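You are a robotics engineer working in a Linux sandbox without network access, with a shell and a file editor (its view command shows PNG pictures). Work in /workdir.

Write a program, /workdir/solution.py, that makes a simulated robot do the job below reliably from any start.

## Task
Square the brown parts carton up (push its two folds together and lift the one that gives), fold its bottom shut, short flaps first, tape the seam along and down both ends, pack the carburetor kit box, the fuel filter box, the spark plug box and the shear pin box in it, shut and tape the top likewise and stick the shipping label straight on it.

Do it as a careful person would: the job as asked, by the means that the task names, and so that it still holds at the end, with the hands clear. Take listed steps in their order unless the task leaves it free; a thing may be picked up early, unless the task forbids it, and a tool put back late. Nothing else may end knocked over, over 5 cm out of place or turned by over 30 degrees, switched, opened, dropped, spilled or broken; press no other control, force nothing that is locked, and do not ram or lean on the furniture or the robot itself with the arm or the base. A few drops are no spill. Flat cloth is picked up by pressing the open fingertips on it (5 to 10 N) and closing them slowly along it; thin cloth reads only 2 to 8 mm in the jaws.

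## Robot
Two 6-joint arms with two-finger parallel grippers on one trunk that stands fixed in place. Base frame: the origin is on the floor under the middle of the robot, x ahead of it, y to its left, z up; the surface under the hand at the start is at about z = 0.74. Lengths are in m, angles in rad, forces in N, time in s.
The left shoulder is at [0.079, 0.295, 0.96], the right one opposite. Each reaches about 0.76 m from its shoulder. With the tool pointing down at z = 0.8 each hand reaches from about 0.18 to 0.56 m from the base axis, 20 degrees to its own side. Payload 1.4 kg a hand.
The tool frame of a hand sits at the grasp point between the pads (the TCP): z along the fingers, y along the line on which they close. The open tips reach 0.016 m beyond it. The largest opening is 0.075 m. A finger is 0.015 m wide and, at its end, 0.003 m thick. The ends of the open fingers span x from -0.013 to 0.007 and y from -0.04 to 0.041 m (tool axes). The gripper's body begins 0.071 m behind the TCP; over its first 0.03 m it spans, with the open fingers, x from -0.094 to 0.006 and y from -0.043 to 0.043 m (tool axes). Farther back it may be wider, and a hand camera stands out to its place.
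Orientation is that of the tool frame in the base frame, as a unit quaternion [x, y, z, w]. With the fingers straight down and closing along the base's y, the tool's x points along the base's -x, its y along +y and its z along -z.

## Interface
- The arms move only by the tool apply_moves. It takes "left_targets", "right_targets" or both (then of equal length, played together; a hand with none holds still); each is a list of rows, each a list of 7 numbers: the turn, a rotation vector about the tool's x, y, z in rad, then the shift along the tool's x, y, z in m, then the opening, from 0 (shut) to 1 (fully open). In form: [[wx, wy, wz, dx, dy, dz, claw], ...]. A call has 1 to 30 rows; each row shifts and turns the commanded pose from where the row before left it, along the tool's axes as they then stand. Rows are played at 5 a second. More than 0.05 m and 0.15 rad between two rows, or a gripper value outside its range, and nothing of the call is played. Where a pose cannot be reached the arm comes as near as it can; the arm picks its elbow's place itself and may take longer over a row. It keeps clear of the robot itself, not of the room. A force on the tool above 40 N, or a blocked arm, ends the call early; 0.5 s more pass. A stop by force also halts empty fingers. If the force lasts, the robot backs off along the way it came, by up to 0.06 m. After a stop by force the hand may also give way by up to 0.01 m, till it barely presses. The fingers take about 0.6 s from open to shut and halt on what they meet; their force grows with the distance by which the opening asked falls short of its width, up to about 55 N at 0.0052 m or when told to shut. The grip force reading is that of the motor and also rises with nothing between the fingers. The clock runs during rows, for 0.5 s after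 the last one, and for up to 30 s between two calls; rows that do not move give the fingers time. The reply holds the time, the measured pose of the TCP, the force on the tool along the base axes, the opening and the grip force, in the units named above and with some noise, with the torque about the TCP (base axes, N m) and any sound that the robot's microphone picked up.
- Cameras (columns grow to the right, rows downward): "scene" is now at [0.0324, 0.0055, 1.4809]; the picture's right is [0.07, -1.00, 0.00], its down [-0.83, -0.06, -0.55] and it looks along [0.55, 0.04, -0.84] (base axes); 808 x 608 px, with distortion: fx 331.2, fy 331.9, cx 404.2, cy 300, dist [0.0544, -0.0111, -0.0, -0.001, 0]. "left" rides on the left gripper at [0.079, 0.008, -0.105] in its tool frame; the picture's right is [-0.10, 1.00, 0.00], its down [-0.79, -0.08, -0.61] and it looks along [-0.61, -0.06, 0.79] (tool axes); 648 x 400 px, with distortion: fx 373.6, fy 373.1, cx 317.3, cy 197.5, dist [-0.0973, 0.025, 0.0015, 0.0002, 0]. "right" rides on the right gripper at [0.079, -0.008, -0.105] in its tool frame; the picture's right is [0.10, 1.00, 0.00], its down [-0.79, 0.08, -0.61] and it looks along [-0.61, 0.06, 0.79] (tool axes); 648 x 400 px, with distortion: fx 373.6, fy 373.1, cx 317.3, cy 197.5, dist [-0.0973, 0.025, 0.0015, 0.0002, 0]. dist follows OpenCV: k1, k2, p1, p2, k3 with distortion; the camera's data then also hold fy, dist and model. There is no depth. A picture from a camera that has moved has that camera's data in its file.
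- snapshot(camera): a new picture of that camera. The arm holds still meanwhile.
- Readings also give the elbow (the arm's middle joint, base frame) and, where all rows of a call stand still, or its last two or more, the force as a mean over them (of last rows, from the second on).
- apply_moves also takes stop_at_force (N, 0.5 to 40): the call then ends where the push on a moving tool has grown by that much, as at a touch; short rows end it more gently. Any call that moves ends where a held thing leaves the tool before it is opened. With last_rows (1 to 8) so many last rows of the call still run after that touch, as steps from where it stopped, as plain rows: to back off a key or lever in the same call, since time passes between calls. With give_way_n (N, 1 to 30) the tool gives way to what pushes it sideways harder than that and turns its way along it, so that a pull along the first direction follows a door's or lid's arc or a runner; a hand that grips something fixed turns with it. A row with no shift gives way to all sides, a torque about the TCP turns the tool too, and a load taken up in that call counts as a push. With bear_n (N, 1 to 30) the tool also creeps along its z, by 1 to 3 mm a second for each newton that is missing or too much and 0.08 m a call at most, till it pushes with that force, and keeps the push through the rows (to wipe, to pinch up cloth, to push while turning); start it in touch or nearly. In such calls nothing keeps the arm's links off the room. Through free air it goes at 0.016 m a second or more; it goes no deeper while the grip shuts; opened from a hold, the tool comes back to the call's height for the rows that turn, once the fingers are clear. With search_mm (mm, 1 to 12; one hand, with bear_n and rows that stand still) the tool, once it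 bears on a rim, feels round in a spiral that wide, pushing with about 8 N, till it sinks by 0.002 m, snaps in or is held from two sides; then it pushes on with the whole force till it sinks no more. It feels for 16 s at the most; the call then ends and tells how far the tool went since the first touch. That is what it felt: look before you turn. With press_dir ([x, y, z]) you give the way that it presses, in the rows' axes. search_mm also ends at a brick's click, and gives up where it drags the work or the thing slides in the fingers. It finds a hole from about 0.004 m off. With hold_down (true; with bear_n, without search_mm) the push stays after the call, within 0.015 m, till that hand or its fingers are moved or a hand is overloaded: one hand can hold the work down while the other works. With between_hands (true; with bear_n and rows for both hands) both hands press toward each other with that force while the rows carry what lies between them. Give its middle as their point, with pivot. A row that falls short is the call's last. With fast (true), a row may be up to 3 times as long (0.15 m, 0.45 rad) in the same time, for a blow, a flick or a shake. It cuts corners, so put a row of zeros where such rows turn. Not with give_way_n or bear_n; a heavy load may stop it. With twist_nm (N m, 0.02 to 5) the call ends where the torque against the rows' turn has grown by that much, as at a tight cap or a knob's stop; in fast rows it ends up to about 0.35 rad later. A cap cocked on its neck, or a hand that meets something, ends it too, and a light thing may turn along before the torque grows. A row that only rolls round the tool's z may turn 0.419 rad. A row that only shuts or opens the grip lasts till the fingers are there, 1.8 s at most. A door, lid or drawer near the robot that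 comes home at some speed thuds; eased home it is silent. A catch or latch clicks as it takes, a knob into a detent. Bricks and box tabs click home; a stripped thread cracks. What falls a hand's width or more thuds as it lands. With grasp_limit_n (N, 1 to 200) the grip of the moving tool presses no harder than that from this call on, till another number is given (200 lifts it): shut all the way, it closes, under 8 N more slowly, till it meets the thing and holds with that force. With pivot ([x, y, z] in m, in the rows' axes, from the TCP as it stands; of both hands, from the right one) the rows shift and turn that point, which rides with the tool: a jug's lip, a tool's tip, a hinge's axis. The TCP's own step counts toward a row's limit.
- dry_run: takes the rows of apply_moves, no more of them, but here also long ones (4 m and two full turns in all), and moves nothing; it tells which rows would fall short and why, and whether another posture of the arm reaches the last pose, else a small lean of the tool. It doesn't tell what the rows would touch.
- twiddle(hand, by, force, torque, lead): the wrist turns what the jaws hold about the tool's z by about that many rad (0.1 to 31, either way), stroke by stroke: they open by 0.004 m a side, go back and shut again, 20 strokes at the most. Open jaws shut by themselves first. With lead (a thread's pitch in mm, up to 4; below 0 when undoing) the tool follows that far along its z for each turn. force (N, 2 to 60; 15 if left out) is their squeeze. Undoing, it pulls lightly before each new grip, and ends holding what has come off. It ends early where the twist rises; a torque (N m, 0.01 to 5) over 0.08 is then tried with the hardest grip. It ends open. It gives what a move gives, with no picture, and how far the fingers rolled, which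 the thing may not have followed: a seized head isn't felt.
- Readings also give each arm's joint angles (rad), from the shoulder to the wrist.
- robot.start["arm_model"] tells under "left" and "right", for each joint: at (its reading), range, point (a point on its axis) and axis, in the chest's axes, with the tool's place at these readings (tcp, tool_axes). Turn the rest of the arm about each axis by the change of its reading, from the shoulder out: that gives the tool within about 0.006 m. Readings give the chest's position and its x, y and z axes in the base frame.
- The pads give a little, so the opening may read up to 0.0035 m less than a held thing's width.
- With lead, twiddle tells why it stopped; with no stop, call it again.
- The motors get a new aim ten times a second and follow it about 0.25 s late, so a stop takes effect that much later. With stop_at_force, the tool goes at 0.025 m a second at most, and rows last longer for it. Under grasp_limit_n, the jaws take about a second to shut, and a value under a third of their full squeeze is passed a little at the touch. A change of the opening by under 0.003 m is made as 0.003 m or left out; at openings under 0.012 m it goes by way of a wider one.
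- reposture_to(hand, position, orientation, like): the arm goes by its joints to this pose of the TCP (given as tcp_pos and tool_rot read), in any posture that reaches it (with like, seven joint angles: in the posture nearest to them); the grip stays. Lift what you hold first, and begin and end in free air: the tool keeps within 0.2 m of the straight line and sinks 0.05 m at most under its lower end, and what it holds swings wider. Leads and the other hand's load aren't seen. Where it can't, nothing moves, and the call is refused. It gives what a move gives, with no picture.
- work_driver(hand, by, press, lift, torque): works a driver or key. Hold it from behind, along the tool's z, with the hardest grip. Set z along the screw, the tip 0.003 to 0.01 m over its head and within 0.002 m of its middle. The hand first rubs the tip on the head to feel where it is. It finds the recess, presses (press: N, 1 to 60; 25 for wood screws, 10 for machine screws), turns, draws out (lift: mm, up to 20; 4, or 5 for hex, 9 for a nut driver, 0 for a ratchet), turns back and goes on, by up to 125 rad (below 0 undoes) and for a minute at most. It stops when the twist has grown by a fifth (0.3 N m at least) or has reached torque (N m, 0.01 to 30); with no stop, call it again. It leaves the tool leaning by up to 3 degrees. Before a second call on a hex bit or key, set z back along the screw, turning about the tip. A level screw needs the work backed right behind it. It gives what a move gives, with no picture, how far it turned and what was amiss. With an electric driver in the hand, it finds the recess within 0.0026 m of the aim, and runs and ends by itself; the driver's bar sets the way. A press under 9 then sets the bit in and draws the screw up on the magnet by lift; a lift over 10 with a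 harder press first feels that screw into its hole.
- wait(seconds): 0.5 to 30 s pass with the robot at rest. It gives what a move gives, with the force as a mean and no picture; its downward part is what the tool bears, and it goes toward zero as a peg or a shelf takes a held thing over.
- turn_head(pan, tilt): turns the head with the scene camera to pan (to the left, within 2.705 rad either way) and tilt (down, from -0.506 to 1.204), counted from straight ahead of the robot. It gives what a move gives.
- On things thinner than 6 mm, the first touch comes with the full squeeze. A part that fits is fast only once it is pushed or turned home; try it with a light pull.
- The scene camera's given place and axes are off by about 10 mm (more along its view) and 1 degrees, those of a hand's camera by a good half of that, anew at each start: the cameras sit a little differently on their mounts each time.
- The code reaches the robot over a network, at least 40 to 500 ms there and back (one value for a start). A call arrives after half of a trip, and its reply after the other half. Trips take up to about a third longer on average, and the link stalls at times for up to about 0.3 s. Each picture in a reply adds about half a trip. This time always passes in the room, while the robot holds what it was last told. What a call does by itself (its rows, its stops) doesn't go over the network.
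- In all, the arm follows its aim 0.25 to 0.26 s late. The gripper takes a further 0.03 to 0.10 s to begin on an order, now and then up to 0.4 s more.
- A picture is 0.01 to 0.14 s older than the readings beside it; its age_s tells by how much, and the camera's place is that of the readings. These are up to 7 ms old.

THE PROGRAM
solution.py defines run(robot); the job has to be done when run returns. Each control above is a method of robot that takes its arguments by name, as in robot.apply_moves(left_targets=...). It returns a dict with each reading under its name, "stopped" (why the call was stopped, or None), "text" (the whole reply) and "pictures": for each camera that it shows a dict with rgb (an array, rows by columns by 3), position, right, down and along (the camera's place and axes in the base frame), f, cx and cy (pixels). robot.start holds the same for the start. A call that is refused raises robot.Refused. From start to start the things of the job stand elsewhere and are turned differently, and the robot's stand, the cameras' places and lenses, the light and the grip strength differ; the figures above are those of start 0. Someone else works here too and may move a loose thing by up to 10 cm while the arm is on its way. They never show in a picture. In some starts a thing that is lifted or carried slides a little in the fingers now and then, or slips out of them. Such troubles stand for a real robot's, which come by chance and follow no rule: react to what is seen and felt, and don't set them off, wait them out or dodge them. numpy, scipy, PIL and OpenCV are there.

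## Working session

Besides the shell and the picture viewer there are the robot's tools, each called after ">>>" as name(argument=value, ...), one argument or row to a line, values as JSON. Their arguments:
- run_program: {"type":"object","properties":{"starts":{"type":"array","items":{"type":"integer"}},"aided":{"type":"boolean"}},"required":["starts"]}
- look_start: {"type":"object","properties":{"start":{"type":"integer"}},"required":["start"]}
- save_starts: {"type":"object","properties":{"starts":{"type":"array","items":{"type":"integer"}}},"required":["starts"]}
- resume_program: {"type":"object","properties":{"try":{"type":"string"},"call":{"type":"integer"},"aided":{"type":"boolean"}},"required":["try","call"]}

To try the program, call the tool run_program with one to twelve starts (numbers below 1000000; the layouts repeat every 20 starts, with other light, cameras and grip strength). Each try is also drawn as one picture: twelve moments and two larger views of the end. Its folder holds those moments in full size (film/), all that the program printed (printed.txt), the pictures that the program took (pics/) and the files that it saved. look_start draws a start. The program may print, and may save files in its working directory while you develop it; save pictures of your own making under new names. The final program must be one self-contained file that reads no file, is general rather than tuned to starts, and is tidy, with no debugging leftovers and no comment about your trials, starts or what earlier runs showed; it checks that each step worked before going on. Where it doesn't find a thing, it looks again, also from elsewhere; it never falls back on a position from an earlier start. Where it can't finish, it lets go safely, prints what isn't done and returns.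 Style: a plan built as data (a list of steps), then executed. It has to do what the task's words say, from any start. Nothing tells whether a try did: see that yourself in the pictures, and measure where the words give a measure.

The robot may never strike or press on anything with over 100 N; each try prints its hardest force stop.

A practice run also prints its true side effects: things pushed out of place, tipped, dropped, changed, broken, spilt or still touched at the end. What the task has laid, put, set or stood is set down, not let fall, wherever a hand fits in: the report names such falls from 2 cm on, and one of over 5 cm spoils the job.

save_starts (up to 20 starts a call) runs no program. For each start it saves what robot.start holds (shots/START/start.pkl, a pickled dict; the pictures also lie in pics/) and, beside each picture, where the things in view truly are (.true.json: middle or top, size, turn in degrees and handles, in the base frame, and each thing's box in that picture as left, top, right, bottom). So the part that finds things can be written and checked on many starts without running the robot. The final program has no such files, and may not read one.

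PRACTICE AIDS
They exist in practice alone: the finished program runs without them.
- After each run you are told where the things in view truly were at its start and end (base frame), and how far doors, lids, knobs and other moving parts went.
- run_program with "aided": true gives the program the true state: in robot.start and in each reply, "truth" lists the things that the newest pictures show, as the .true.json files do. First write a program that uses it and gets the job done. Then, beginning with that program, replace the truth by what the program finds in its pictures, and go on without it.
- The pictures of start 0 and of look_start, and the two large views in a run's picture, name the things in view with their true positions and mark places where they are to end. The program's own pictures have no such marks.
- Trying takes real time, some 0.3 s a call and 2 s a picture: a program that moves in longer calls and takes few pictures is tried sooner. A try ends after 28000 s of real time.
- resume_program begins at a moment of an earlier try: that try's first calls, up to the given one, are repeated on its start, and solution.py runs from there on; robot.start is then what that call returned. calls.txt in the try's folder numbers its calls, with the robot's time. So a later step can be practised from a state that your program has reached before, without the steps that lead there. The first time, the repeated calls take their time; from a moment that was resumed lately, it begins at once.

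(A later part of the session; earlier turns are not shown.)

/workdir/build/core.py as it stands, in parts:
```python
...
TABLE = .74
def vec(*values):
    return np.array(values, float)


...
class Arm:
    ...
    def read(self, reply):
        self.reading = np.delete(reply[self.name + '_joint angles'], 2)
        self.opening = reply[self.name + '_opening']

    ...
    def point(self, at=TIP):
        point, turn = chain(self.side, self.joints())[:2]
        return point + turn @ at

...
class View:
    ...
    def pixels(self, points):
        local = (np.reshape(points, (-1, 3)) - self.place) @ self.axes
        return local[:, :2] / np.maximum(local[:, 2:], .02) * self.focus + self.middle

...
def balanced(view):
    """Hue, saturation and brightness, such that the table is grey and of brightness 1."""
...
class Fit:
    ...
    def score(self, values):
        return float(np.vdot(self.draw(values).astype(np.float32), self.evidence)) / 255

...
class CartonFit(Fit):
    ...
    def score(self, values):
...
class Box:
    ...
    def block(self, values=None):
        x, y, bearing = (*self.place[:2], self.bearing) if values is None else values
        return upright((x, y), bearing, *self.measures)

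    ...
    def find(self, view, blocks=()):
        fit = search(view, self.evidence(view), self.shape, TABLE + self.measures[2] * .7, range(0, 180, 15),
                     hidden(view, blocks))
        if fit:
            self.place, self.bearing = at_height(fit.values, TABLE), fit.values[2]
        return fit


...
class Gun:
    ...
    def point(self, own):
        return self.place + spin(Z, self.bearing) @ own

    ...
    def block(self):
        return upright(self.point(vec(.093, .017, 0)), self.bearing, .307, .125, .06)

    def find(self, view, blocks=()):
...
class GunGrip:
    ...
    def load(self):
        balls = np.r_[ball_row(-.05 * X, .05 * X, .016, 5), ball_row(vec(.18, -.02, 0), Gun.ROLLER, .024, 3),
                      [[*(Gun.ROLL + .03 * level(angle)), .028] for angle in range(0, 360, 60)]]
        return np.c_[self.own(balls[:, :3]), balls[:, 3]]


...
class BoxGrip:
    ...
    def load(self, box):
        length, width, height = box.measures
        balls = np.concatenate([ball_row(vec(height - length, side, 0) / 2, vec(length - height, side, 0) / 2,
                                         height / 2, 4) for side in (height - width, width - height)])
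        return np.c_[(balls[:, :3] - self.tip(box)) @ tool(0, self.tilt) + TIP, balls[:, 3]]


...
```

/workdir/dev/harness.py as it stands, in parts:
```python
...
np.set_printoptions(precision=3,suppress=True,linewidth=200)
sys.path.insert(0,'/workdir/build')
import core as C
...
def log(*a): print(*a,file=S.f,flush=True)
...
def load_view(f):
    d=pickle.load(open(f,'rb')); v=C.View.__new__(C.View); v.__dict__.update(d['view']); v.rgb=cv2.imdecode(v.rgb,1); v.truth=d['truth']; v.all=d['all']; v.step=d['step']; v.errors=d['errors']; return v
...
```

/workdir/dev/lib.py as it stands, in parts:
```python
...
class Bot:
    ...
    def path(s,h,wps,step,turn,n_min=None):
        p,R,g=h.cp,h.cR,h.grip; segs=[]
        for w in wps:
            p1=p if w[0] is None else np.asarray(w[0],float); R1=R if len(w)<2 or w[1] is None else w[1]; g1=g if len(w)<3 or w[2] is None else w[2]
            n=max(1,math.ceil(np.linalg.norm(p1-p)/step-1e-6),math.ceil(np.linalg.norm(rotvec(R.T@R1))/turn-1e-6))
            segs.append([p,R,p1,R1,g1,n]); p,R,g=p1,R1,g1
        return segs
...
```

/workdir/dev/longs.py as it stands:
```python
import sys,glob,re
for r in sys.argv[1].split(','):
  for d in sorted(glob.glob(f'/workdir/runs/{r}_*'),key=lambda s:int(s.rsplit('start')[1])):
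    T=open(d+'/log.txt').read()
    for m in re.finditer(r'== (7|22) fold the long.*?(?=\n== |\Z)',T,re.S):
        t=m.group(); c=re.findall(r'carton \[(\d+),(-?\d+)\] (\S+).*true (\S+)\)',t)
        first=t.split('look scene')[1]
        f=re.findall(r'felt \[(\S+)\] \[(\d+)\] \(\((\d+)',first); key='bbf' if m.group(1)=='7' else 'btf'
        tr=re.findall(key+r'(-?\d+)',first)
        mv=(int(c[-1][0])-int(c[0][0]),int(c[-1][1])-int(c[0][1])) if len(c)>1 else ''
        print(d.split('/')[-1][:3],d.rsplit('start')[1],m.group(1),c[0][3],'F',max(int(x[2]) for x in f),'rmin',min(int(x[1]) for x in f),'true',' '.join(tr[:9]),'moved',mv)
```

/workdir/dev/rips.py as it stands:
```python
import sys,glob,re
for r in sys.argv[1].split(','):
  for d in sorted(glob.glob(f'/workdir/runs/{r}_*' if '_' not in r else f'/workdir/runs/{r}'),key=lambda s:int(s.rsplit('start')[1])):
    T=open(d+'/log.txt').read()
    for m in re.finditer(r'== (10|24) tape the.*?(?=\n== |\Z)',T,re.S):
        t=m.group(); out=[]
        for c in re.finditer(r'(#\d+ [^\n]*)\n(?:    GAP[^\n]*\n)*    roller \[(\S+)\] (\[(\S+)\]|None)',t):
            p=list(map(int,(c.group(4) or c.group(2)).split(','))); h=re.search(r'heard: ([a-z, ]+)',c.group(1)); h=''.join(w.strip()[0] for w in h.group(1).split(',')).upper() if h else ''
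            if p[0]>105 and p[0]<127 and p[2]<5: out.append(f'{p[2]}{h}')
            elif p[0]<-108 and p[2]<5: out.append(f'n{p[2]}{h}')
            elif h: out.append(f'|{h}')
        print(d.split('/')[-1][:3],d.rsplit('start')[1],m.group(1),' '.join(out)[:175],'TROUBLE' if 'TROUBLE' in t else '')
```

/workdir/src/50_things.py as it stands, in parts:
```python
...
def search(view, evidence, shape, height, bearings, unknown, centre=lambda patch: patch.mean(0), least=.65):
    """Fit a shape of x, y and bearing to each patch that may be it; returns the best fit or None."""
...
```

```bash
cd /workdir; python3 dev/rips.py 079,080,081 | cut -c1-200
```

```text
079 2 10 -45 -43 -43 -40R -36R -32 -28 -17R -13 -8 -3 |R |SR |R |R |R |R |R |R |R n-10 n-18 n-23 n-21R n-29 n-40 n-51 n-54 n-47S n-39 n-51 
079 2 24 -44 -41 -39R -37 -30 -22 -11R -8 |R |R |R |R |R |R |R |R |RR n-21 n-28 n-25 n-26R n-35 n-47R n-56SR n-60S n-53 n-45 n-50 
079 3 10 -42 -40 -36R -31 -26 -23 -15R -8 -5 |R |R |R |R |R |R |RR |R n-14 n-12 n-15 n-14R n-23 n-34R n-41 n-45 n-42S n-40 n-42 
079 3 24 -44 -42 -39 -36R -34 -30 -20 -9R -1 |R |R |R |R |R |R |R |R n2 n-20 n-16 n-17R n-25R n-34 n-46R n-52S n-50 n-48 n-46 
079 5 10 -47 -44 -41 -41R -36R -32 -26 -16R -11 -7 -1 |R |R |R |R |R |R |R |RR |R n-13 n-18 n-18 n-16R n-24 n-36R n-47 n-53 n-52S n-48 n-48 
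079 5 24 -52 -48 -46 -44R -43 -35R -27 -20 -15R -7 1R |R |R |R |R |R |R |R |R n-1 n-19 n-23 n-21R n-31 n-43R n-54 n-54SRSRS n-52 n-46 n-52 
079 12 10 -50 -48 -45 -44R -40 -34R -32 -19 -15R -10 -3 |R |R |R |R |R |R |R |R n1 n-5 n-5 n-1R n-10R n-20 n-31R n-38 n-38S n-45 n-43 
079 14 10 -48 -48 -48R -45 -41 -33R -24 -17R -13 -8 |R |RR |R |R |R |R |R |R |R TROUBLE
079 14 10 -49 -47 -47 -44R -38R -29 -25 -21 -17R -15 -10 -2 |R |R |R |R |R |R TROUBLE
079 14 10 -47 -47 -45R -42 -36R -29 -23 -18R -14 -7 |R |SR |R |R |R |R |RR |R TROUBLE
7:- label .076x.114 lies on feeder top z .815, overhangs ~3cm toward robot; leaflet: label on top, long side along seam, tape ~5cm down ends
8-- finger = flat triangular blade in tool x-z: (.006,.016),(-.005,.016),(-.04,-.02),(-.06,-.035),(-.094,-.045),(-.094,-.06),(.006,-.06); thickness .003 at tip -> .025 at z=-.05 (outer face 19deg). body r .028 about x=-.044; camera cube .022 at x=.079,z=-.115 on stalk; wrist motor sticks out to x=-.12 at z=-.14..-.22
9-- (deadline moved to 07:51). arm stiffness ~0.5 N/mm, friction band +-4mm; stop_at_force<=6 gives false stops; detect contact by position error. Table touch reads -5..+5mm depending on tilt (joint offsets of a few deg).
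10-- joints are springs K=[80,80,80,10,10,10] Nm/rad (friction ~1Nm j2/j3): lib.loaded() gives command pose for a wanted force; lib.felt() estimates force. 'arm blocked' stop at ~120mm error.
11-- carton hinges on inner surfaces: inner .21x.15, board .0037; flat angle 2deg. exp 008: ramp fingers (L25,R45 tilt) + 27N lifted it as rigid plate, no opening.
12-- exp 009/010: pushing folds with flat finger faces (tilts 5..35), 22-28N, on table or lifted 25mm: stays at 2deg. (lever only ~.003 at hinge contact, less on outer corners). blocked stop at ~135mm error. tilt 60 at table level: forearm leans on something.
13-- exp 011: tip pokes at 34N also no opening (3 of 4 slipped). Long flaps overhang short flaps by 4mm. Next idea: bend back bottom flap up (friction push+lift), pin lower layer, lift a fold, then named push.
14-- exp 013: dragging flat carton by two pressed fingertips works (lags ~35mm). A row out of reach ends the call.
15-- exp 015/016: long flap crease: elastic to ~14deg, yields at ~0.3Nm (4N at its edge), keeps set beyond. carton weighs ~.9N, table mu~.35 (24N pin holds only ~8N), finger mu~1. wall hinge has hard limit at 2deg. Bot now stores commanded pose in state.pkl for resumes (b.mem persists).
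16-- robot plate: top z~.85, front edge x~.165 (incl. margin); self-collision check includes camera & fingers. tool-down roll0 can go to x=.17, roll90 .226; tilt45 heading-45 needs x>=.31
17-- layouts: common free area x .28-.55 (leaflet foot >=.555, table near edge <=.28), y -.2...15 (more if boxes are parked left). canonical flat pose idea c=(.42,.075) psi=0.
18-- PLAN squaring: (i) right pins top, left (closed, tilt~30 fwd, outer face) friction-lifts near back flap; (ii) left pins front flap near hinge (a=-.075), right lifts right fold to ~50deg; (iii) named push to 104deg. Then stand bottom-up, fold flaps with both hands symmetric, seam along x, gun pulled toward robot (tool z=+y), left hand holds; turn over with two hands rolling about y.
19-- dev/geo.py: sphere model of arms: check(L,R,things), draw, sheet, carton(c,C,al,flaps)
--
  File "/workdir/dev/rips.py", line 4, in <module>
    T=open(d+'/log.txt').read()
      ~~~~^^^^^^^^^^^^^^
FileNotFoundError: [Errno 2] No such file or directory: '/workdir/runs/080_start6/log.txt'
```

```bash
cd /workdir; python3 dev/rips.py 081 | cut -c1-200
```

```text
081 4 10 -48 -46 -44 -42R -39 -35R -31 -19 -12R -7 -3 |R |R |R |R |R |R |R |RR |R n-3 n-8 n-12 n-10R n-15R n-28 n-38R n-41 n-43S n-42 n-44 
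081 8 10 -53 -51 -48 -46 -44 -38R -36 -25 -21 -15 -10 -4 TROUBLE
081 8 10 -57 -55 -53 -51 -49 -44 -40 -28R -26 -19 -15 -11 -4 TROUBLE
081 8 10 -53 -51 -47 -45R -43 -38 -33R -23 -19 -12R -6 4R |R |R |R |R |R |R |RR n2 n-3 n-4 n0R n-9R n-19 n-29R n-36 n-38S n-38 n-41 
081 8 24 -51 -47 -45R -41 -38R -25 -15R -12 -6 |R |R |R |R |R |R |R |R |R |R TROUBLE
081 8 24 -51 -50 -47 -44R -40 -36R -26 -16R -11 -7 |R |R |R |R |R |R |R |R |R |R TROUBLE
081 8 24 -53 -51 -49 -46R -43 -37R -26 -17R -12 -7 |R |R |R |R |R |R |R |R |R TROUBLE
081 9 10 -48 -45 -43 -42R -41 -31R -29 -18 -14R -9 -3 |R |R |R |R |R |R |R |R |R |R n-4 n-6R n-2 n-8 n-19R n-29 n-35 n-36S n-33 n-43 
081 11 10 -48 -46 -44 -43R -39 -34R -29 -18 -13R -8 -2 |R |R |R |R |R |R |RR |R n3 n-12 n-14 n-10R n-17 n-29R n-40 n-45 n-44S n-43 n-45 
081 11 24 -49 -46 -42 -41R -37R -34 -23 -12R -6 3R |R |R |R |R |R |R |R |R |R n-3 n-13 n-14 n-14R n-26R n-38 n-49R n-46S n-45 n-45 n-45 
081 13 10 -50 -47 -46R -42 -38R -34 -22 -18 -13R -8 -1 |RR |R |R |R |R |R |R n-3 n-7 n-10 n-6R n-15R n-26 n-37R n-41 n-42S n-41 n-44 
081 13 24 -57 -52 -50R -47 -44 -33R -23 -17R -13 -7 1 |R |R |R |R |R |R |R |R n-7 n-10 n-16 n-16R n-23R n-36 n-48R n-49 n-48S n-46 n-48 
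081 16 10 -46R -43 -39 -36R -34 -31 -28 -15R -11 -4 |R |R |R |R |R |R |R |R |R n-6 n-17 n-17 n-14R n-24 n-37R n-47 n-54 n-52S n-50 n-49 
081 16 24 -50 -44 -42 -39 -38 -34R -24 -14R -8 -5 TROUBLE
081 17 10 -48 -47 -44 -42R -40 -35R -30 -20 -15R -10 -4 |R |R |R |R |R |R |R |RR |R n2 |S |R n-28S 
081 17 10 -47 -44 -41R -38R -34 -27 -17R -14 -9 3 |SR |R |R |R |R |R |R n-9 n0 |S |R n-28S 
081 17 10 -45 -43 -41 -38R -35R -29 -27 -15R -10 -5 |R |R |R |R |R |RR |R n-4 n1 |S |R n-27 |S 
081 18 10 -42 -41 -38 -39R -35R -31 -26 -16R -11 -6 0 |R |R |R |R |R |R |RR |R n2 n-14 n-18 n-16R n-24 n-35 n-44 n-48 n-46S n-46 n-48 
081 18 24 -42 -40 -37R -36 -29 -19R -10 -5 |R |R |R |R |R |R |R |RR n-2 n-18 n-21 n-21R n-29 n-41 n-51R n-54S n-52 n-47 n-47 
081 18 24 -41 -38 -40R -36R -30 -20 -13R -6 |R |SR |R |R |R |R |R |RR n0 n-18 n-21 n-21R n-29 n-41R n-53 n-56SRS n-54 n-48 n-48 
081 18 24 -40R -38 -40 -34R -28 -19 -10R -5 |R |R |R |R |R |R |R |R |R n-13 n-23 n-21 n-21R n-29 n-40R n-51 n-55SRS n-52 n-48 n-47 
081 19 10 -47 -44 -43R -38 -33R -30 -17R -13 -7 -3 |R |R |R |R |R |R |R |R n-4 n-12 n-15 n-9R n-16 n-29R n-40 n-45 n-42S n-47 n-47 
081 19 24 -49 -43 -41R -38R -36 -23 -14R -9 -4 |R |R |R |R |R |R |R n-3 n-13 n-15 n-15R n-25R n-37 n-47R n-49S n-47 n-44 n-48 
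```

```bash
cd /workdir; dev/lg 081_start17 10 10 175 | grep -v "^TROUBLE\|^ *@" | sed -n 29,46p | cut -c1-175; dev/lg 081_start8 10 10 175 | grep -v "^TROUBLE\|^ *@" | sed -n 7,18p
```

```text
#288 L 387,229,987 e-2,0,-1 o29
#289 R 384,57,1123 e8,2,29 o22 heard: rip >roller [-18,0,14] [-16,-2,14] -1m
#290 R 344,77,1122 e6,2,30 o22 heard: rip >roller [-51,0,15] [-49,-2,14] -1m
#291 R 293,102,1116 e4,0,29 o22 heard: rip, rip >roller [-78,-2,14] [-76,-6,14] 1m
#292 R 246,131,1101 e3,-2,23 o22 heard: rip >roller [-96,0,13] [-94,-3,14] 1m
#293 look scene
#294 L 446,-5,945 e0,-1,-5 o75
#295 L 445,-5,927 e12,-23,48 o75
#296 L 445,-5,927 e12,-23,48 o75 R 223,143,1085 e0,-3,10 o22 >roller [-99,-2,12] [-100,-4,12] 3m
#297 R 218,146,1082 e3,-6,9 o22 >roller [-103,-3,11] [-101,-5,13] 5m
#298 R 214,150,1081 e1,-6,3 o22 >roller [-107,-2,11] [-105,-5,12] 6m
#299 R 206,156,1075 e-3,-5,-11 o22 >roller [-122,-2,2] [-119,-3,5] 7m
#300 R 198,166,1071 e-4,-2,-20 o22 >roller [-132,12,-2] [-129,10,2] -1m
#301 L 440,-4,926 e20,-25,51 o75 R 202,157,1071 e-14,10,-13 o22 >roller [-119,5,1] [-119,3,5] -5m
#302 L 434,-4,928 e29,-28,54 o75 R 229,129,1062 e-4,3,-13 o22 heard: snap >roller [-70,-30,8] [-80,-27,12] 16m
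#303 L 434,-4,928 e28,-28,54 o75 R 243,138,1055 e-3,-6,-8 o22 >roller [-56,-20,9] [-66,-17,13] 30m
#304 R 253,149,1054 e-1,-7,0 o22 heard: rip >roller [-51,-4,9] [-63,-1,11] 33m
#305 R 256,152,1053 e0,-6,8 o22 >roller [-48,1,9] [-60,4,11] 32m
#209 R 577,-96,1137 e5,-5,-53 o22
#210 L 350,14,928 e34,-32,55 o31 R 577,-95,1061 e-4,-2,-32 o22 >roller [151,0,-47] [165,20,-41] -0m
#211 R 558,-84,1049 e-1,-3,-44 o22 >roller [125,-2,-58] [142,16,-53] 2m
#212 R 548,-76,1045 e-1,-3,-46 o22 >roller [111,-1,-61] [128,16,-55] 3m
#213 R 541,-72,1048 e0,-6,-44 o22 >roller [105,-2,-59] [123,16,-53] 4m
#214 R 538,-69,1052 e5,-9,-41 o22 >roller [106,3,-56] [123,20,-51] 2m
#215 R 531,-67,1055 e9,-13,-38 o22 >roller [105,1,-54] [122,17,-48] 1m
#216 L 350,16,927 e13,-15,42 o31 R 542,-77,1060 e34,-31,-3 o22 >roller [130,-1,-49] [122,15,-46] 1m
#217 R 546,-77,1059 e32,-29,-13 o22 >roller [121,-2,-48] [122,13,-44] 3m
#218 R 547,-77,1065 e35,-31,-17 o22 heard: rip >roller [121,-3,-42] [123,12,-38] 5m
#219 R 547,-75,1067 e37,-32,-26 o22 >roller [121,-2,-40] [122,14,-36] 7m
#220 R 544,-70,1079 e38,-32,-26 o22 >roller [120,0,-29] [122,16,-25] 7m
```

```bash
cd /workdir; cat > /tmp/ac.py <<'E'
import sys,glob,re,os; import numpy as np
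for r in ('079','081'):
  for d in sorted(glob.glob(f'/workdir/runs/{r}_*'),key=lambda s:int(s.rsplit('start')[1])):
    T=open(d+'/log.txt').read()
    for m in re.finditer(r'== (10|24) tape the.*?(?=\n== |\Z)',T,re.S):
        t=m.group(); far=[];mid=[];near=[];rips=0; first=None
        for c in re.finditer(r'(#\d+ [^\n]*)\n(?:    GAP[^\n]*\n)*    roller \[(\S+)\] \[(\S+)\]',t):
            a=np.array(c.group(2).split(','),int); p=np.array(c.group(3).split(','),int)
            if first is None: first=p-a
            if 105<p[0]<127 and p[2]<-5: far.append(p[1]); rips+=c.group(1).count('rip')
            elif abs(p[0])<60: mid.append(p[1])
            elif p[0]<-108 and p[2]<0: near.append(p[1])
        g=re.findall(r'gun \[(\S+)\]',T[:m.start()])[-1]; e=re.findall(r'err \[(\S+)\] (\S+)',T[:m.start()])[-1]
        f=lambda v:f'{np.mean(v):.0f}' if v else '-'
        print(r,d.rsplit('start')[1],m.group(1),'first',first,'across',f(far),f(mid),f(near),'rips',rips,'gun',g,'carton',*e)
E
python3 /tmp/ac.py
```

```text
079 2 10 first [-11  11  13] across 7 7 16 rips 3 gun -7,-10,-3 carton -2,0 1
079 2 24 first [-12  11  14] across 8 6 5 rips 2 gun -8,-8,-3 carton -7,1 1
079 3 10 first [-2  6 18] across 1 -2 1 rips 2 gun -10,3,-1 carton -4,-5 1
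079 3 24 first [-3  4 17] across 0 -2 -3 rips 2 gun -11,1,2 carton -6,-5 0
079 5 10 first [-8  6 12] across 1 2 6 rips 3 gun -5,-4,-3 carton -3,1 0
079 5 24 first [-11   8   7] across 4 4 7 rips 3 gun -4,-2,-3 carton -7,1 0
079 12 10 first [6 7 9] across 6 6 12 rips 3 gun 2,6,-3 carton -4,-1 1
079 14 10 first [ 1  8 14] across 5 4 - rips 3 gun -5,3,-3 carton -10,-5 1
079 14 10 first [-9  6 17] across 0 -11 - rips 3 gun -6,3,-2 carton -11,-5 3
079 14 10 first [-5  6 16] across 1 -7 - rips 3 gun -7,6,0 carton -10,-5 3
081 4 10 first [-2  8 11] across 5 4 5 rips 3 gun 2,-1,-3 carton -5,1 1
081 8 10 first [14 20  6] across 15 - - rips 1 gun 6,15,0 carton -8,6 1
081 8 10 first [15 21  1] across 16 - - rips 1 gun 6,14,-2 carton -9,7 0
081 8 10 first [17  9  6] across 4 2 7 rips 3 gun 7,13,0 carton -8,7 2
081 8 24 first [11  4  8] across 2 0 - rips 3 gun 4,13,-2 carton -12,7 0
081 8 24 first [12  6  9] across 3 4 - rips 3 gun 6,15,-1 carton -12,9 0
081 8 24 first [12  9  7] across 6 4 - rips 3 gun 5,16,-1 carton -11,8 0
081 9 10 first [ 7 10 14] across 6 6 11 rips 3 gun -3,8,-3 carton 2,0 0
081 11 10 first [-4  7 11] across 2 -0 6 rips 3 gun -1,-2,2 carton -4,-2 1
081 11 24 first [-5  5 10] across 3 2 0 rips 3 gun 0,1,0 carton -8,-1 0
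081 13 10 first [-1  5  7] across 2 -1 8 rips 3 gun 7,-11,-1 carton -5,7 2
081 13 24 first [-1 14  7] across 12 12 15 rips 3 gun 7,-9,3 carton -5,8 1
081 16 10 first [ 3  1 17] across -4 -7 1 rips 3 gun -8,25,4 carton -7,-12 0
081 16 24 first [ 6 21 17] across 17 - - rips 2 gun -6,26,2 carton -9,-12 -1
081 17 10 first [3 0 4] across -2 -3 0 rips 3 gun 7,-7,1 carton -4,3 2
081 17 10 first [ 2 11  7] across 9 10 6 rips 3 gun 6,-6,0 carton -4,4 2
081 17 10 first [ 0 -2  8] across -5 -4 -4 rips 3 gun 6,-8,1 carton -4,4 1
081 18 10 first [-11   8  12] across 6 6 10 rips 3 gun 1,-16,-4 carton -4,6 2
081 18 24 first [-13   8  14] across 3 4 5 rips 2 gun 1,-17,-2 carton -5,7 1
081 18 24 first [-13   9  14] across 7 7 6 rips 3 gun 1,-16,-3 carton -5,7 1
081 18 24 first [-14   3  16] across 2 2 1 rips 3 gun 0,-17,-2 carton -5,7 0
081 19 10 first [-1  7 12] across 4 3 12 rips 3 gun 1,-5,-2 carton -4,3 2
081 19 24 first [-2  7 11] across 2 2 5 rips 3 gun 3,-4,-3 carton -5,4 2
```

```bash
cd /workdir; python3 dev/longs.py 081 | cut -c1-200 | tail -22; grep -n "twist" src/*.py
```

```text
081 4 7 88,88,0,-23 F 5 rmin 43 true -23 -23 -23 -23 -23 2 16 19 23 moved (-5, 0)
081 4 22 81,83,1,1 F 5 rmin 29 true 5 11 16 16 22 23 8 moved (51, 32)
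081 4 22 82,88,13,5 F 5 rmin 30 true 5 5 5 5 12 15 18 16 8 moved (40, 30)
081 4 22 82,88,11,5 F 5 rmin 29 true 5 5 5 5 11 15 15 16 8 moved (39, 29)
081 8 7 89,89,0,-22 F 5 rmin 48 true -22 -22 -22 -22 -22 -2 14 25 31 moved (2, -2)
081 8 22 80,88,1,1 F 7 rmin 45 true 7 14 19 25 26 26 27 28 moved 
081 8 22 82,88,1,8 F 8 rmin 44 true 8 8 8 8 17 25 26 27 27 moved 
081 8 22 82,90,1,9 F 7 rmin 48 true 9 9 9 9 18 26 29 29 30 moved (-3, -2)
081 9 7 98,97,-1,-25 F 5 rmin 47 true -25 -25 -25 -25 -24 14 26 30 32 moved (-7, -5)
081 11 7 90,89,0,-23 F 5 rmin 47 true -23 -23 -23 -23 -23 14 22 27 39 moved (-2, -6)
081 11 22 81,87,1,1 F 10 rmin 43 true 9 18 26 31 32 34 35 37 40 moved (-12, -9)
081 13 7 89,90,-1,-27 F 5 rmin 43 true -27 -27 -27 -27 -27 -3 13 20 25 moved (1, -1)
081 13 22 81,87,0,0 F 5 rmin 48 true 11 24 33 36 48 58 65 82 moved (-4, 1)
081 16 7 95,95,0,-23 F 6 rmin 48 true -23 -23 -23 -23 -23 13 22 27 41 moved (-3, -6)
081 16 22 81,89,1,1 F 10 rmin 40 true 10 15 20 30 31 33 36 39 43 moved (-12, -7)
081 17 7 90,89,0,-21 F 6 rmin 43 true -21 -21 -21 -21 4 18 23 27 38 moved (-5, -1)
081 18 7 90,89,0,-24 F 5 rmin 49 true -24 -24 -24 -24 -24 5 19 27 31 moved (-3, -2)
081 18 22 81,84,0,0 F 8 rmin 41 true 7 13 15 17 18 24 28 32 41 moved (-1, 4)
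081 19 7 90,89,0,-22 F 5 rmin 41 true -22 -22 -22 -22 -22 16 22 25 37 moved (-3, 5)
081 19 22 82,88,-2,0 F 9 rmin 44 true 8 14 21 30 35 37 38 42 47 moved (-1, 0)
src/20_arm.py:100:    """The tool's point `at` is to rest at `place` and exert `push` (and `twist`) there."""
src/20_arm.py:106:    twist: np.ndarray = field(default_factory=NOTHING.copy)
src/20_arm.py:178:        torque = np.cross(hinges, goal.place - joints) @ goal.push + hinges @ goal.twist
src/30_camera.py:132:                twist = nudged[1] @ turn.T
src/30_camera.py:133:                change[k, :, j] = np.r_[nudged[0] - place, twist[2, 1], twist[0, 2], twist[1, 0]] / 1e-5
```

```bash
cd /workdir; dev/lg 081_start16 15 16 200 | grep -v "^TROUBLE\|^ *@" | sed -n 14,42p; echo; dev/lg 081_start9 16 16 200 | grep -v "^TROUBLE\|^ *@" | sed -n 2,18p
```

```text
#389 L 473,68,769 e-3,-1,1 o12 R 327,-141,765 e-1,2,-2 o9 | C[414,-31,869]y146t90 btf2 ftf0
#390 L 471,70,777 e-5,1,-10 o8 R 322,-142,782 e-5,0,-6 o9
#391 L 261,501,1027 e1,1,-3 o75 | lbf90
#392 R 265,-497,1024 e5,3,-5 o75
#393 look scene >carton [412,-43] -34.9 -2.0 [-3.5,9.7,5.7,-2.9] 99 (err [-2,-12] -1 true 0,1,1,2)
== 16 spread the short top flaps (call 394, t 728)
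#395 look scene >carton [412,-43] -34.9 -2.3 [-4.3,9.5,5.3,-2.7] 99 (err [-3,-12] -1 true 0,1,1,2)
#396 L 339,9,958 e-5,4,2 o75
#397 R 474,-93,953 e-4,-3,-3 o0 | btf0
#398 L 349,1,925 e30,-22,31 o75 R 501,-88,922 e-8,19,20 o0 | C[422,-28,869]y148t90 >felt [-20.7,-6.3] [85,77] ((4 0) (4 0)) [0,0,0]
#399 L 339,4,926 e38,-33,40 o75 R 515,-128,884 e-2,2,-5 o0 | C[415,-26,874]y148t90 >felt [-14.4,34.7] [83,47] ((4 -25) (4 -25)) [0,0,0]
#400 L 334,9,927 e36,-31,40 o75 R 510,-128,880 e-1,1,2 o0 | C[410,-23,878]y148t90 >felt [-9.3,32.4] [83,41] ((4 -25) (4 -22)) [0,0,0]
#401 L 329,12,927 e35,-31,41 o75 R 516,-131,881 e-2,1,0 o0 | C[407,-22,880]y148t90 >felt [-5.5,38.9] [82,46] ((4 -25) (4 -13)) [0,0,0]
#402 L 306,28,923 e22,-23,40 o75 R 520,-131,881 e-2,2,0 o0 | C[388,-8,892]y148t89 >felt [15.0,41.6] [81,48] ((5 -25) (4 -9)) [0,0,0]
#403 L 269,57,912 e-2,-5,38 o75 R 527,-139,868 e-2,1,0 o0 | C[355,13,903]y148t89 >felt [45.1,61.6] [95,48] ((5 -25) (4 -7)) [0,0,0]
#404 L 278,58,864 e7,-3,9 o75 R 525,-141,853 e-3,1,2 o0 | C[386,0,849]y-116t87 >felt [72.8,79.9] [63,43] ((5 -25) (4 -5)) [0,0,0]
#406 look scene
#407 L 323,19,954 e-1,1,-2 o75 R 498,-105,944 e-1,0,-11 o0 | C[391,-1,848]y-124t88
#408 L 257,503,1028 e-3,2,-3 o75
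#409 R 265,-500,1031 e5,-1,2 o75
#410 look scene >carton [433,-39] -33.1 -2.1 [8.0,14.0,-5.5,4.8] 99 (err [42,-38] -89 true 1,1,1,2)
print: Trying to spread the short top flaps: the near flap does not stay out of the way.
#411 look scene
#412 L 254,503,1026 e-3,1,-1 o75
#413 R 264,-499,1031 e0,1,0 o75
== 16 spread the short top flaps (call 414, t 767)
#415 look scene >carton [433,-40] -33.5 -1.9 [8.2,13.4,-6.4,5.3] 98 (err [42,-39] -90 true 1,1,1,2)
#416 L 360,10,959 e-4,4,3 o75
#417 R 500,-88,954 e0,-3,0 o0

== 16 spread the short top flaps (call 414, t 756)
#415 look scene >carton [409,-49] -34.5 1.1 [7.3,3.8,6.0,-3.4] 99 (err [3,1] 0 true 1,0,2,2)
#416 L 338,0,958 e-3,2,2 o74 | rbf0
#417 R 474,-99,953 e-2,-3,-2 o0 | rbf90 bbf0 fbf0
#418 L 325,10,894 e12,-8,3 o74 R 492,-110,894 e-13,5,-6 o0 | C[397,-53,799]y-38t92 ltf-10 rtf-8 >felt [-4.9,-5.3] [49,49] ((4 0) (4 0)) [0,0,0]
#419 L 316,17,891 e25,-18,3 o74 R 497,-113,892 e-27,15,-13 o0 | C[399,-54,798]y-38t92 ltf-20 rtf-12 >felt [8.4,1.7] [46,46] ((4 1) (4 1)) [0,0,0]
#420 L 314,19,891 e31,-23,5 o74 R 498,-115,889 e-30,17,-14 o0 | C[398,-54,798]y-38t91 ltf-24 rtf-14 >felt [12.2,4.4] [46,44] ((4 5) (4 4)) [0,0,0]
#421 L 300,27,890 e27,-23,9 o74 R 505,-120,891 e-32,18,-17 o0 | C[405,-59,798]y-38t92 ltf-45 >felt [30.0,14.7] [52,48] ((5 9) (5 11)) [0,0,0]
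#422 L 262,59,866 e2,-1,-1 o74 R 539,-145,900 e-7,2,0 o0 | C[446,-90,798]y-38t91 bbf90 ltf-23 rtf-2 lbf0 >felt [74.8,44.9] [78,77] ((5 7) (5 13)) [0,0,0]
#423 L 274,45,855 e0,-2,-1 o74 R 522,-149,850 e-2,2,1 o0 | C[446,-93,798]y-37t92 >felt [80.2,83.8] [59,43] ((5 -21) (5 -14)) [0,0,0]
#424 wait | C[446,-94,798]y-37t92
#425 look scene | fbf88
#426 L 319,10,952 e-2,-1,-3 o74 R 495,-112,948 e-3,-2,-8 o0
#427 L 263,500,1030 e3,0,0 o74
#428 R 266,-503,1030 e5,-3,0 o75
#429 look scene >carton [448,-92] -36.4 1.4 [-22.4,1.3,5.3,-2.9] 99 (err [2,1] 1 true -23,-2,1,1)
END FAIL 17 t 882 real 927
```

```bash
cd /workdir; dev/lg 081_start16 13 14 170 | grep -v "^TROUBLE\|^ *@" | sed -n 2,46p; ls runs/081_start16/v3[4-9]*scene* runs/081_start16/v4[0-4]*scene*| xargs -n1 basename | tr '\n' ' '
```

```text
== 13 tip it on its end (call 339, t 607)
#340 look scene >carton [419,-2] -838m -1.4 [90.6,96.2,96.7,99.6] 96 (err [-6,-11] -2 true 90,90,90,90)
#341 L 442,126,842 e1,-1,7 o24 | C[427,86,869]y-179t90
#342 R 436,-131,837 e-1,1,3 o8 | C[425,9,869]y-179t90
#343 L 459,127,829 e-1,0,3 o19 R 456,-132,826 e0,0,1 o20
#344 L 457,110,830 e2,26,-8 o75 R 453,-114,828 e3,-25,-10 o75 | C[426,7,869]y180t90
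#345 look scene >span 150m
#346 L 455,112,852 e-1,28,-19 o75 R 452,-115,851 e1,-26,-20 o75 | C[420,7,887]y-180t90 >span 152m
#347 L 445,113,873 e-3,27,-21 o75 R 448,-114,872 e3,-27,-22 o75 | C[412,7,901]y-178t90 >span 151m
#348 L 431,113,874 e-3,26,-12 o75 R 433,-113,873 e2,-27,-14 o75 | C[402,7,904]y-179t90 >span 150m
#349 L 414,113,873 e-4,26,-10 o75 R 416,-112,870 e1,-25,-12 o75 | C[395,7,911]y-179t90 >span 150m
#350 L 397,111,877 e-4,23,-7 o75 R 398,-114,874 e1,-25,-9 o75 | C[390,6,922]y-179t89
#351 look scene >lag [-4,0,3] [-3,1,0]
#352 L 376,112,820 e-6,20,11 o75 R 378,-112,820 e-3,-23,11 o75 | C[370,6,869]y-178t90
#353 L 382,130,808 e0,0,0 o12 R 381,-125,810 e0,3,2 o8
#354 L 408,132,811 e-2,1,-4 o10 R 406,-129,808 e-2,-1,-5 o8
#355 L 260,500,1024 e0,0,-6 o75
#356 R 257,-497,1025 e-2,2,-5 o75
#357 look scene >carton [384,-1] -111m 20.7 [0,0,0,0] 92 (err [15,-7] 0 true 0,1,0,0)
== 14 tip it upright (call 358, t 649)
#359 look scene >carton [384,-5] -734m 13.6 [0,0,0,0] 95 (err [15,-11] 0 true 0,1,0,0)
#360 L 407,125,830 e2,1,1 o27 | C[370,83,869]y-178t90
#361 R 403,-134,831 e1,0,2 o9 | C[370,6,869]y-178t90
#362 L 423,123,822 e-1,-1,1 o20 R 421,-133,821 e1,1,1 o19
#363 L 422,107,824 e1,24,-9 o75 R 420,-118,822 e3,-24,-11 o75 | C[370,2,869]y-179t90
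#364 look scene >span 151m
#365 L 421,107,839 e-1,26,-17 o75 R 419,-118,837 e2,-26,-19 o75 | C[367,2,879]y-179t90 >span 151m
#366 L 448,113,851 e-1,26,-20 o75 R 447,-114,846 e1,-28,-23 o75 | C[395,7,889]y-179t90 >span 150m
#367 L 433,113,852 e-2,27,-11 o75 R 433,-114,848 e1,-27,-14 o75 | C[384,7,889]y-179t90 >span 150m
#368 L 417,112,849 e-1,25,-9 o75 R 416,-113,846 e0,-27,-12 o75 | C[380,6,900]y-179t90 >span 149m
#369 L 398,111,854 e-3,23,-6 o75 R 397,-113,850 e-1,-25,-9 o75 | C[378,6,916]y-179t89
#370 look scene | C[379,6,916]y-179t89 >lag [-2,0,3] [-1,1,0]
#371 L 384,110,776 e-3,19,15 o75 R 386,-113,774 e1,-24,13 o75 | C[345,3,869]y-178t90
#372 L 383,130,761 e0,0,2 o15 R 383,-128,761 e0,1,2 o8 | C[344,3,869]y-178t90 rbf0
#373 L 409,130,763 e-2,1,-3 o10 R 408,-129,760 e-2,-1,-5 o8 | rbf90
#374 L 259,499,1021 e-1,-1,-8 o75
#375 R 263,-500,1027 e3,0,-2 o75
#376 look scene >carton [341,-6] 599m -1.3 [-3.6,8.5,1.4,1.4] 99 (err [-3,-9] -1 true 0,1,1,1)
END FAIL 23 t 1295 real 1442
v340_scene.pkl v345_scene.pkl v351_scene.pkl v357_scene.pkl v359_scene.pkl v364_scene.pkl v370_scene.pkl v376_scene.pkl v378_scene.pkl v383_scene.pkl v387_scene.pkl v393_scene.pkl v395_scene.pkl v406_scene.pkl v410_scene.pkl v411_scene.pkl v415_scene.pkl v428_scene.pkl v432_scene.pkl v433_scene.pkl v437_scene.pkl v448_scene.pkl 
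```

```bash
cd /workdir; cat > /tmp/qt.py <<'E'
import sys,glob,re,os; import numpy as np
for r in sys.argv[1].split(','):
  for d in sorted(glob.glob(f'/workdir/runs/{r}_*'),key=lambda s:int(s.rsplit('start')[1])):
    if not os.path.exists(d+'/log.txt'): continue
    T=open(d+'/log.txt').read()
    for m in re.finditer(r'== (13|14) tip it.*?(?=\n== |\Z)',T,re.S):
        t=m.group(); sp=re.findall(r'span (\d+)m',t)
        rows=re.findall(r'#\d+ L (\S+) e\S+ o7\d R (\S+) e\S+ o7\d[^|]*\| C\[(\S+)\]y(\S+)t(\d+)',t)
        o=[]
        for l,rr,c,y,tt in rows:
            h=(np.array(l.split(','),int)+np.array(rr.split(','),int))/2; c=np.array(c.split(','),int)-h; o.append(f'{np.degrees(np.arctan2(c[2],-c[0])):.0f}/{np.hypot(c[0],c[2]):.0f}')
        e=re.findall(r'carton \[.*?\] (\S+) (\S+) \[.*?\] (\d+) ',t)
        print(r,d.rsplit('start')[1],m.group(1),'span',sp[0] if sp else '',' '.join(o),'| shear,q',e[-1][1:] if e else '')
E
python3 /tmp/qt.py 079,081; python3 dev/views.py 4 .75 300,130,700,420 runs/081_start16/v357_scene.pkl runs/081_start16/v376_scene.pkl $(grep -A22 "== 13" runs/081_start13/log.txt | grep -c xx >/dev/null; python3 - <<'E'
import re
T=open('/workdir/runs/081_start13/log.txt').read()
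for k in (14,15):
    n=re.search(r'== %d .*?\n#(\d+) look'%k,T).group(1); print(f'runs/081_start13/v{n}_scene.pkl')
E
)
```

```text
079 2 13 span 156 32/53 49/51 42/51 57/51 78/59 94/64 109/65 123/70 130/57 53/24 | shear,q ('9.0', '96')
079 2 14 span 157 17/42 34/39 34/40 55/41 77/46 95/50 109/53 117/62 123/47 28/34 | shear,q ('1.3', '96')
079 3 13 span 153 35/52 51/51 43/49 62/48 82/55 95/56 111/58 125/62 127/54 44/29 | shear,q ('2.9', '97')
079 3 14 span 154 21/43 40/38 36/37 57/37 78/42 93/45 108/47 113/54 126/24 25/39 | shear,q ('105m', '100')
079 5 13 span 157 37/50 53/51 51/49 70/52 89/59 103/60 120/60 130/63 132/58 56/27 | shear,q ('1.8', '97')
079 5 14 span 158 20/40 38/36 37/36 59/38 82/42 96/44 110/47 119/52 118/45 29/38 | shear,q ('-121m', '99')
079 12 13 span 154 38/52 52/50 48/50 66/51 86/57 101/59 117/59 125/63 126/55 42/29 | shear,q ('14.1', '98')
079 12 14 span 155 21/42 40/39 38/39 59/41 80/45 95/47 109/48 117/57 116/44 23/40 | shear,q ('1.7', '99')
081 4 13 span 153 51/50 51/50 59/51 76/51 90/52 107/51 126/52 | shear,q ('1.3', '94')
081 4 14 span 154 40/38 41/39 51/39 68/41 85/41 98/41 117/43 | shear,q ('1.2', '99')
081 8 13 span 156 54/49 55/50 66/51 84/55 102/58 118/62 135/65 | shear,q ('4.7', '95')
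081 8 14 span 155 44/36 43/37 59/38 77/42 94/46 112/49 127/54 | shear,q ('1.3', '99')
081 9 13 span 153 46/56 40/56 48/54 62/52 77/49 93/46 114/46 | shear,q ('248m', '93')
081 9 14 span 153 35/46 35/46 42/46 56/44 69/41 86/39 103/39 | shear,q ('61m', '96')
081 11 13 span 158 52/53 51/54 61/53 76/54 92/54 109/55 126/53 | shear,q ('11.3', '96')
081 11 14 span 159 39/40 39/40 48/41 65/42 79/43 97/44 115/45 | shear,q ('1.2', '100')
081 13 13 span 154 49/53 49/54 57/55 73/54 89/55 107/53 125/53 | shear,q ('11.9', '97')
081 13 14 span 153 37/42 38/41 49/43 64/43 79/44 97/44 115/44 | shear,q ('2.3', '96')
081 16 13 span 150 54/49 47/49 40/45 45/43 63/44 81/47 82/49 | shear,q ('20.7', '92')
081 16 14 span 151 42/69 38/67 38/66 39/63 55/64 73/67 67/102 | shear,q ('-1.3', '99')
081 18 13 span 157 52/51 51/51 62/51 77/51 93/52 110/52 128/52 | shear,q ('5.4', '97')
081 18 14 span 157 38/40 39/39 49/40 63/41 78/42 95/43 114/43 | shear,q ('480m', '99')
081 19 13 span 153 51/52 50/53 60/54 77/54 92/55 110/55 127/55 | shear,q ('3.5', '95')
081 19 14 span 154 40/39 38/40 49/40 65/41 81/42 97/44 117/45 | shear,q ('1.6', '99')
```

View /workdir/pics/a.png

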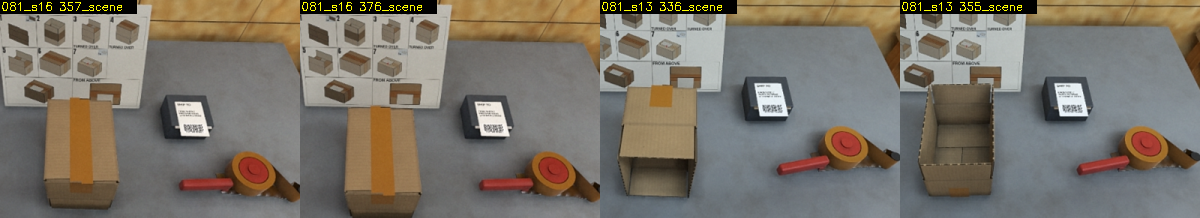

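```bash
cd /workdir; cat > /tmp/st3.py <<'E'
import sys,glob,re,os,pickle; sys.path[:0]=['/workdir/build','/workdir/dev']
import harness; from core import *
import core; core.note=lambda *a:None
def stripe(view,c):
    seam=[c.point(a,0,-.003) for a in np.linspace(-.09,.09,10)]
    s=cv2.blur(balanced(view)[...,1],(3,3))
    on,l,r=(s[tuple(view.pixels(seam+c.across*a).round().astype(int).T[::-1])] for a in (0,.05,-.05))
    return (on-(l+r)/2)
for d in sorted(glob.glob('/workdir/runs/081_*'))+sorted(glob.glob('/workdir/runs/079_*')):
    T=open(d+'/log.txt').read(); out=[]
    for k in (13,14,15):
        m=re.search(r'== %d .*?\(call (\d+).*?\n#(\d+) look'%k,T)
        if not m: continue
        job=pickle.load(open(f'{d}/ck{k}_{m.group(1)}.pkl','rb'))[0]; v=harness.load_view(f'{d}/v{m.group(2)}_scene.pkl'); o=[]
        for q in (0,1,2):
            c=replace(job.carton,quarters=q,place=vec(.42,0,TABLE),bearing=0,flaps=np.full(4,90.*(q==0))); f=c.find(v,[job.gun.block()],job.clutter)
            o.append(f'{f.score(f.values)/f.zoom**2:.0f}/{f.quality*100:.0f}/{c.shear:.0f}'+(f'(t{np.median(stripe(v,c))*100:.0f})' if q==0 else ''))
        out.append(' '.join(o))
    if out: print(d[-11:],' | '.join(out))
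E
time dev/py /tmp/st3.py
```

```text
081_start11 8178/97/-2(t34) 7575/94/0 8372/98/-1 | 7487/94/1(t0) 7896/96/10 8183/100/-0 | 7190/95/2(t-1) 6942/95/12 7753/100/0
081_start13 11954/97/-1(t35) 11574/96/16 12147/99/-0 | 11339/95/1(t1) 11688/97/12 12094/95/1 | 10760/95/1(t-2) 10534/98/17 11572/96/3
081_start16 10448/96/-2(t34) 9825/94/-3 10804/99/-1 | 12037/97/-1(t34) 11356/95/16 12292/98/-0 | 12003/95/-2(t34) 11274/89/23 12616/99/-2
081_start18 6966/98/-2(t35) 6564/95/-0 7035/98/-1 | 6268/95/1(t-0) 6534/96/5 6769/98/0 | 6074/96/-0(t-2) 5712/93/0 6404/99/1
081_start19 9881/96/-2(t34) 9392/93/-19 10044/95/-2 | 9154/95/1(t-0) 9314/95/4 9768/98/0 | 8644/95/0(t-1) 8108/92/-2 9225/99/2
/081_start4 7874/94/-3(t35) 7528/96/-20 8032/95/-1 | 6611/78/0(t0) 7152/94/1 7746/97/-0 | 6891/94/1(t-2) 6469/94/14 7417/99/1
/081_start8 11581/98/-0(t35) 10844/92/18 11619/95/-0 | 9651/77/0(t0) 10423/95/3 10939/98/0 | 9813/95/1(t-2) 9154/92/-0 10452/99/1
/081_start9 7469/99/-1(t34) 7096/97/-15 7592/100/-1 | 7087/78/-0(t-0) 7548/93/0 7725/95/0 | 7026/97/1(t-2) 6553/91/0 7202/96/0
079_start12 7773/97/-0(t34) 7215/94/1 7967/99/-0 | 7336/92/1(t0) 7580/98/15 7903/100/0 | 6797/95/3(t-2) 6553/98/19 7362/97/1
/079_start2 11856/99/-0(t34) 11249/96/1 11938/100/-1 | 10641/77/1(t-0) 11393/96/9 11472/95/1 | 10268/97/3(t-1) 9797/98/16 10664/96/2
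/079_start3 6782/98/-1(t34) 6318/94/-1 6919/100/-1 | 6348/80/-0(t-0) 6869/96/1 7001/99/0 | 6149/97/0(t-1) 5749/93/0 6491/100/0
/079_start5 10639/98/0(t33) 10076/96/-16 10756/99/-1 | 9726/96/2(t0) 10016/97/3 10338/98/0 | 9236/96/2(t-0) 8581/93/-0 9691/99/-0
real	1m2.109s
user	1m1.422s
sys	0m0.458s
```

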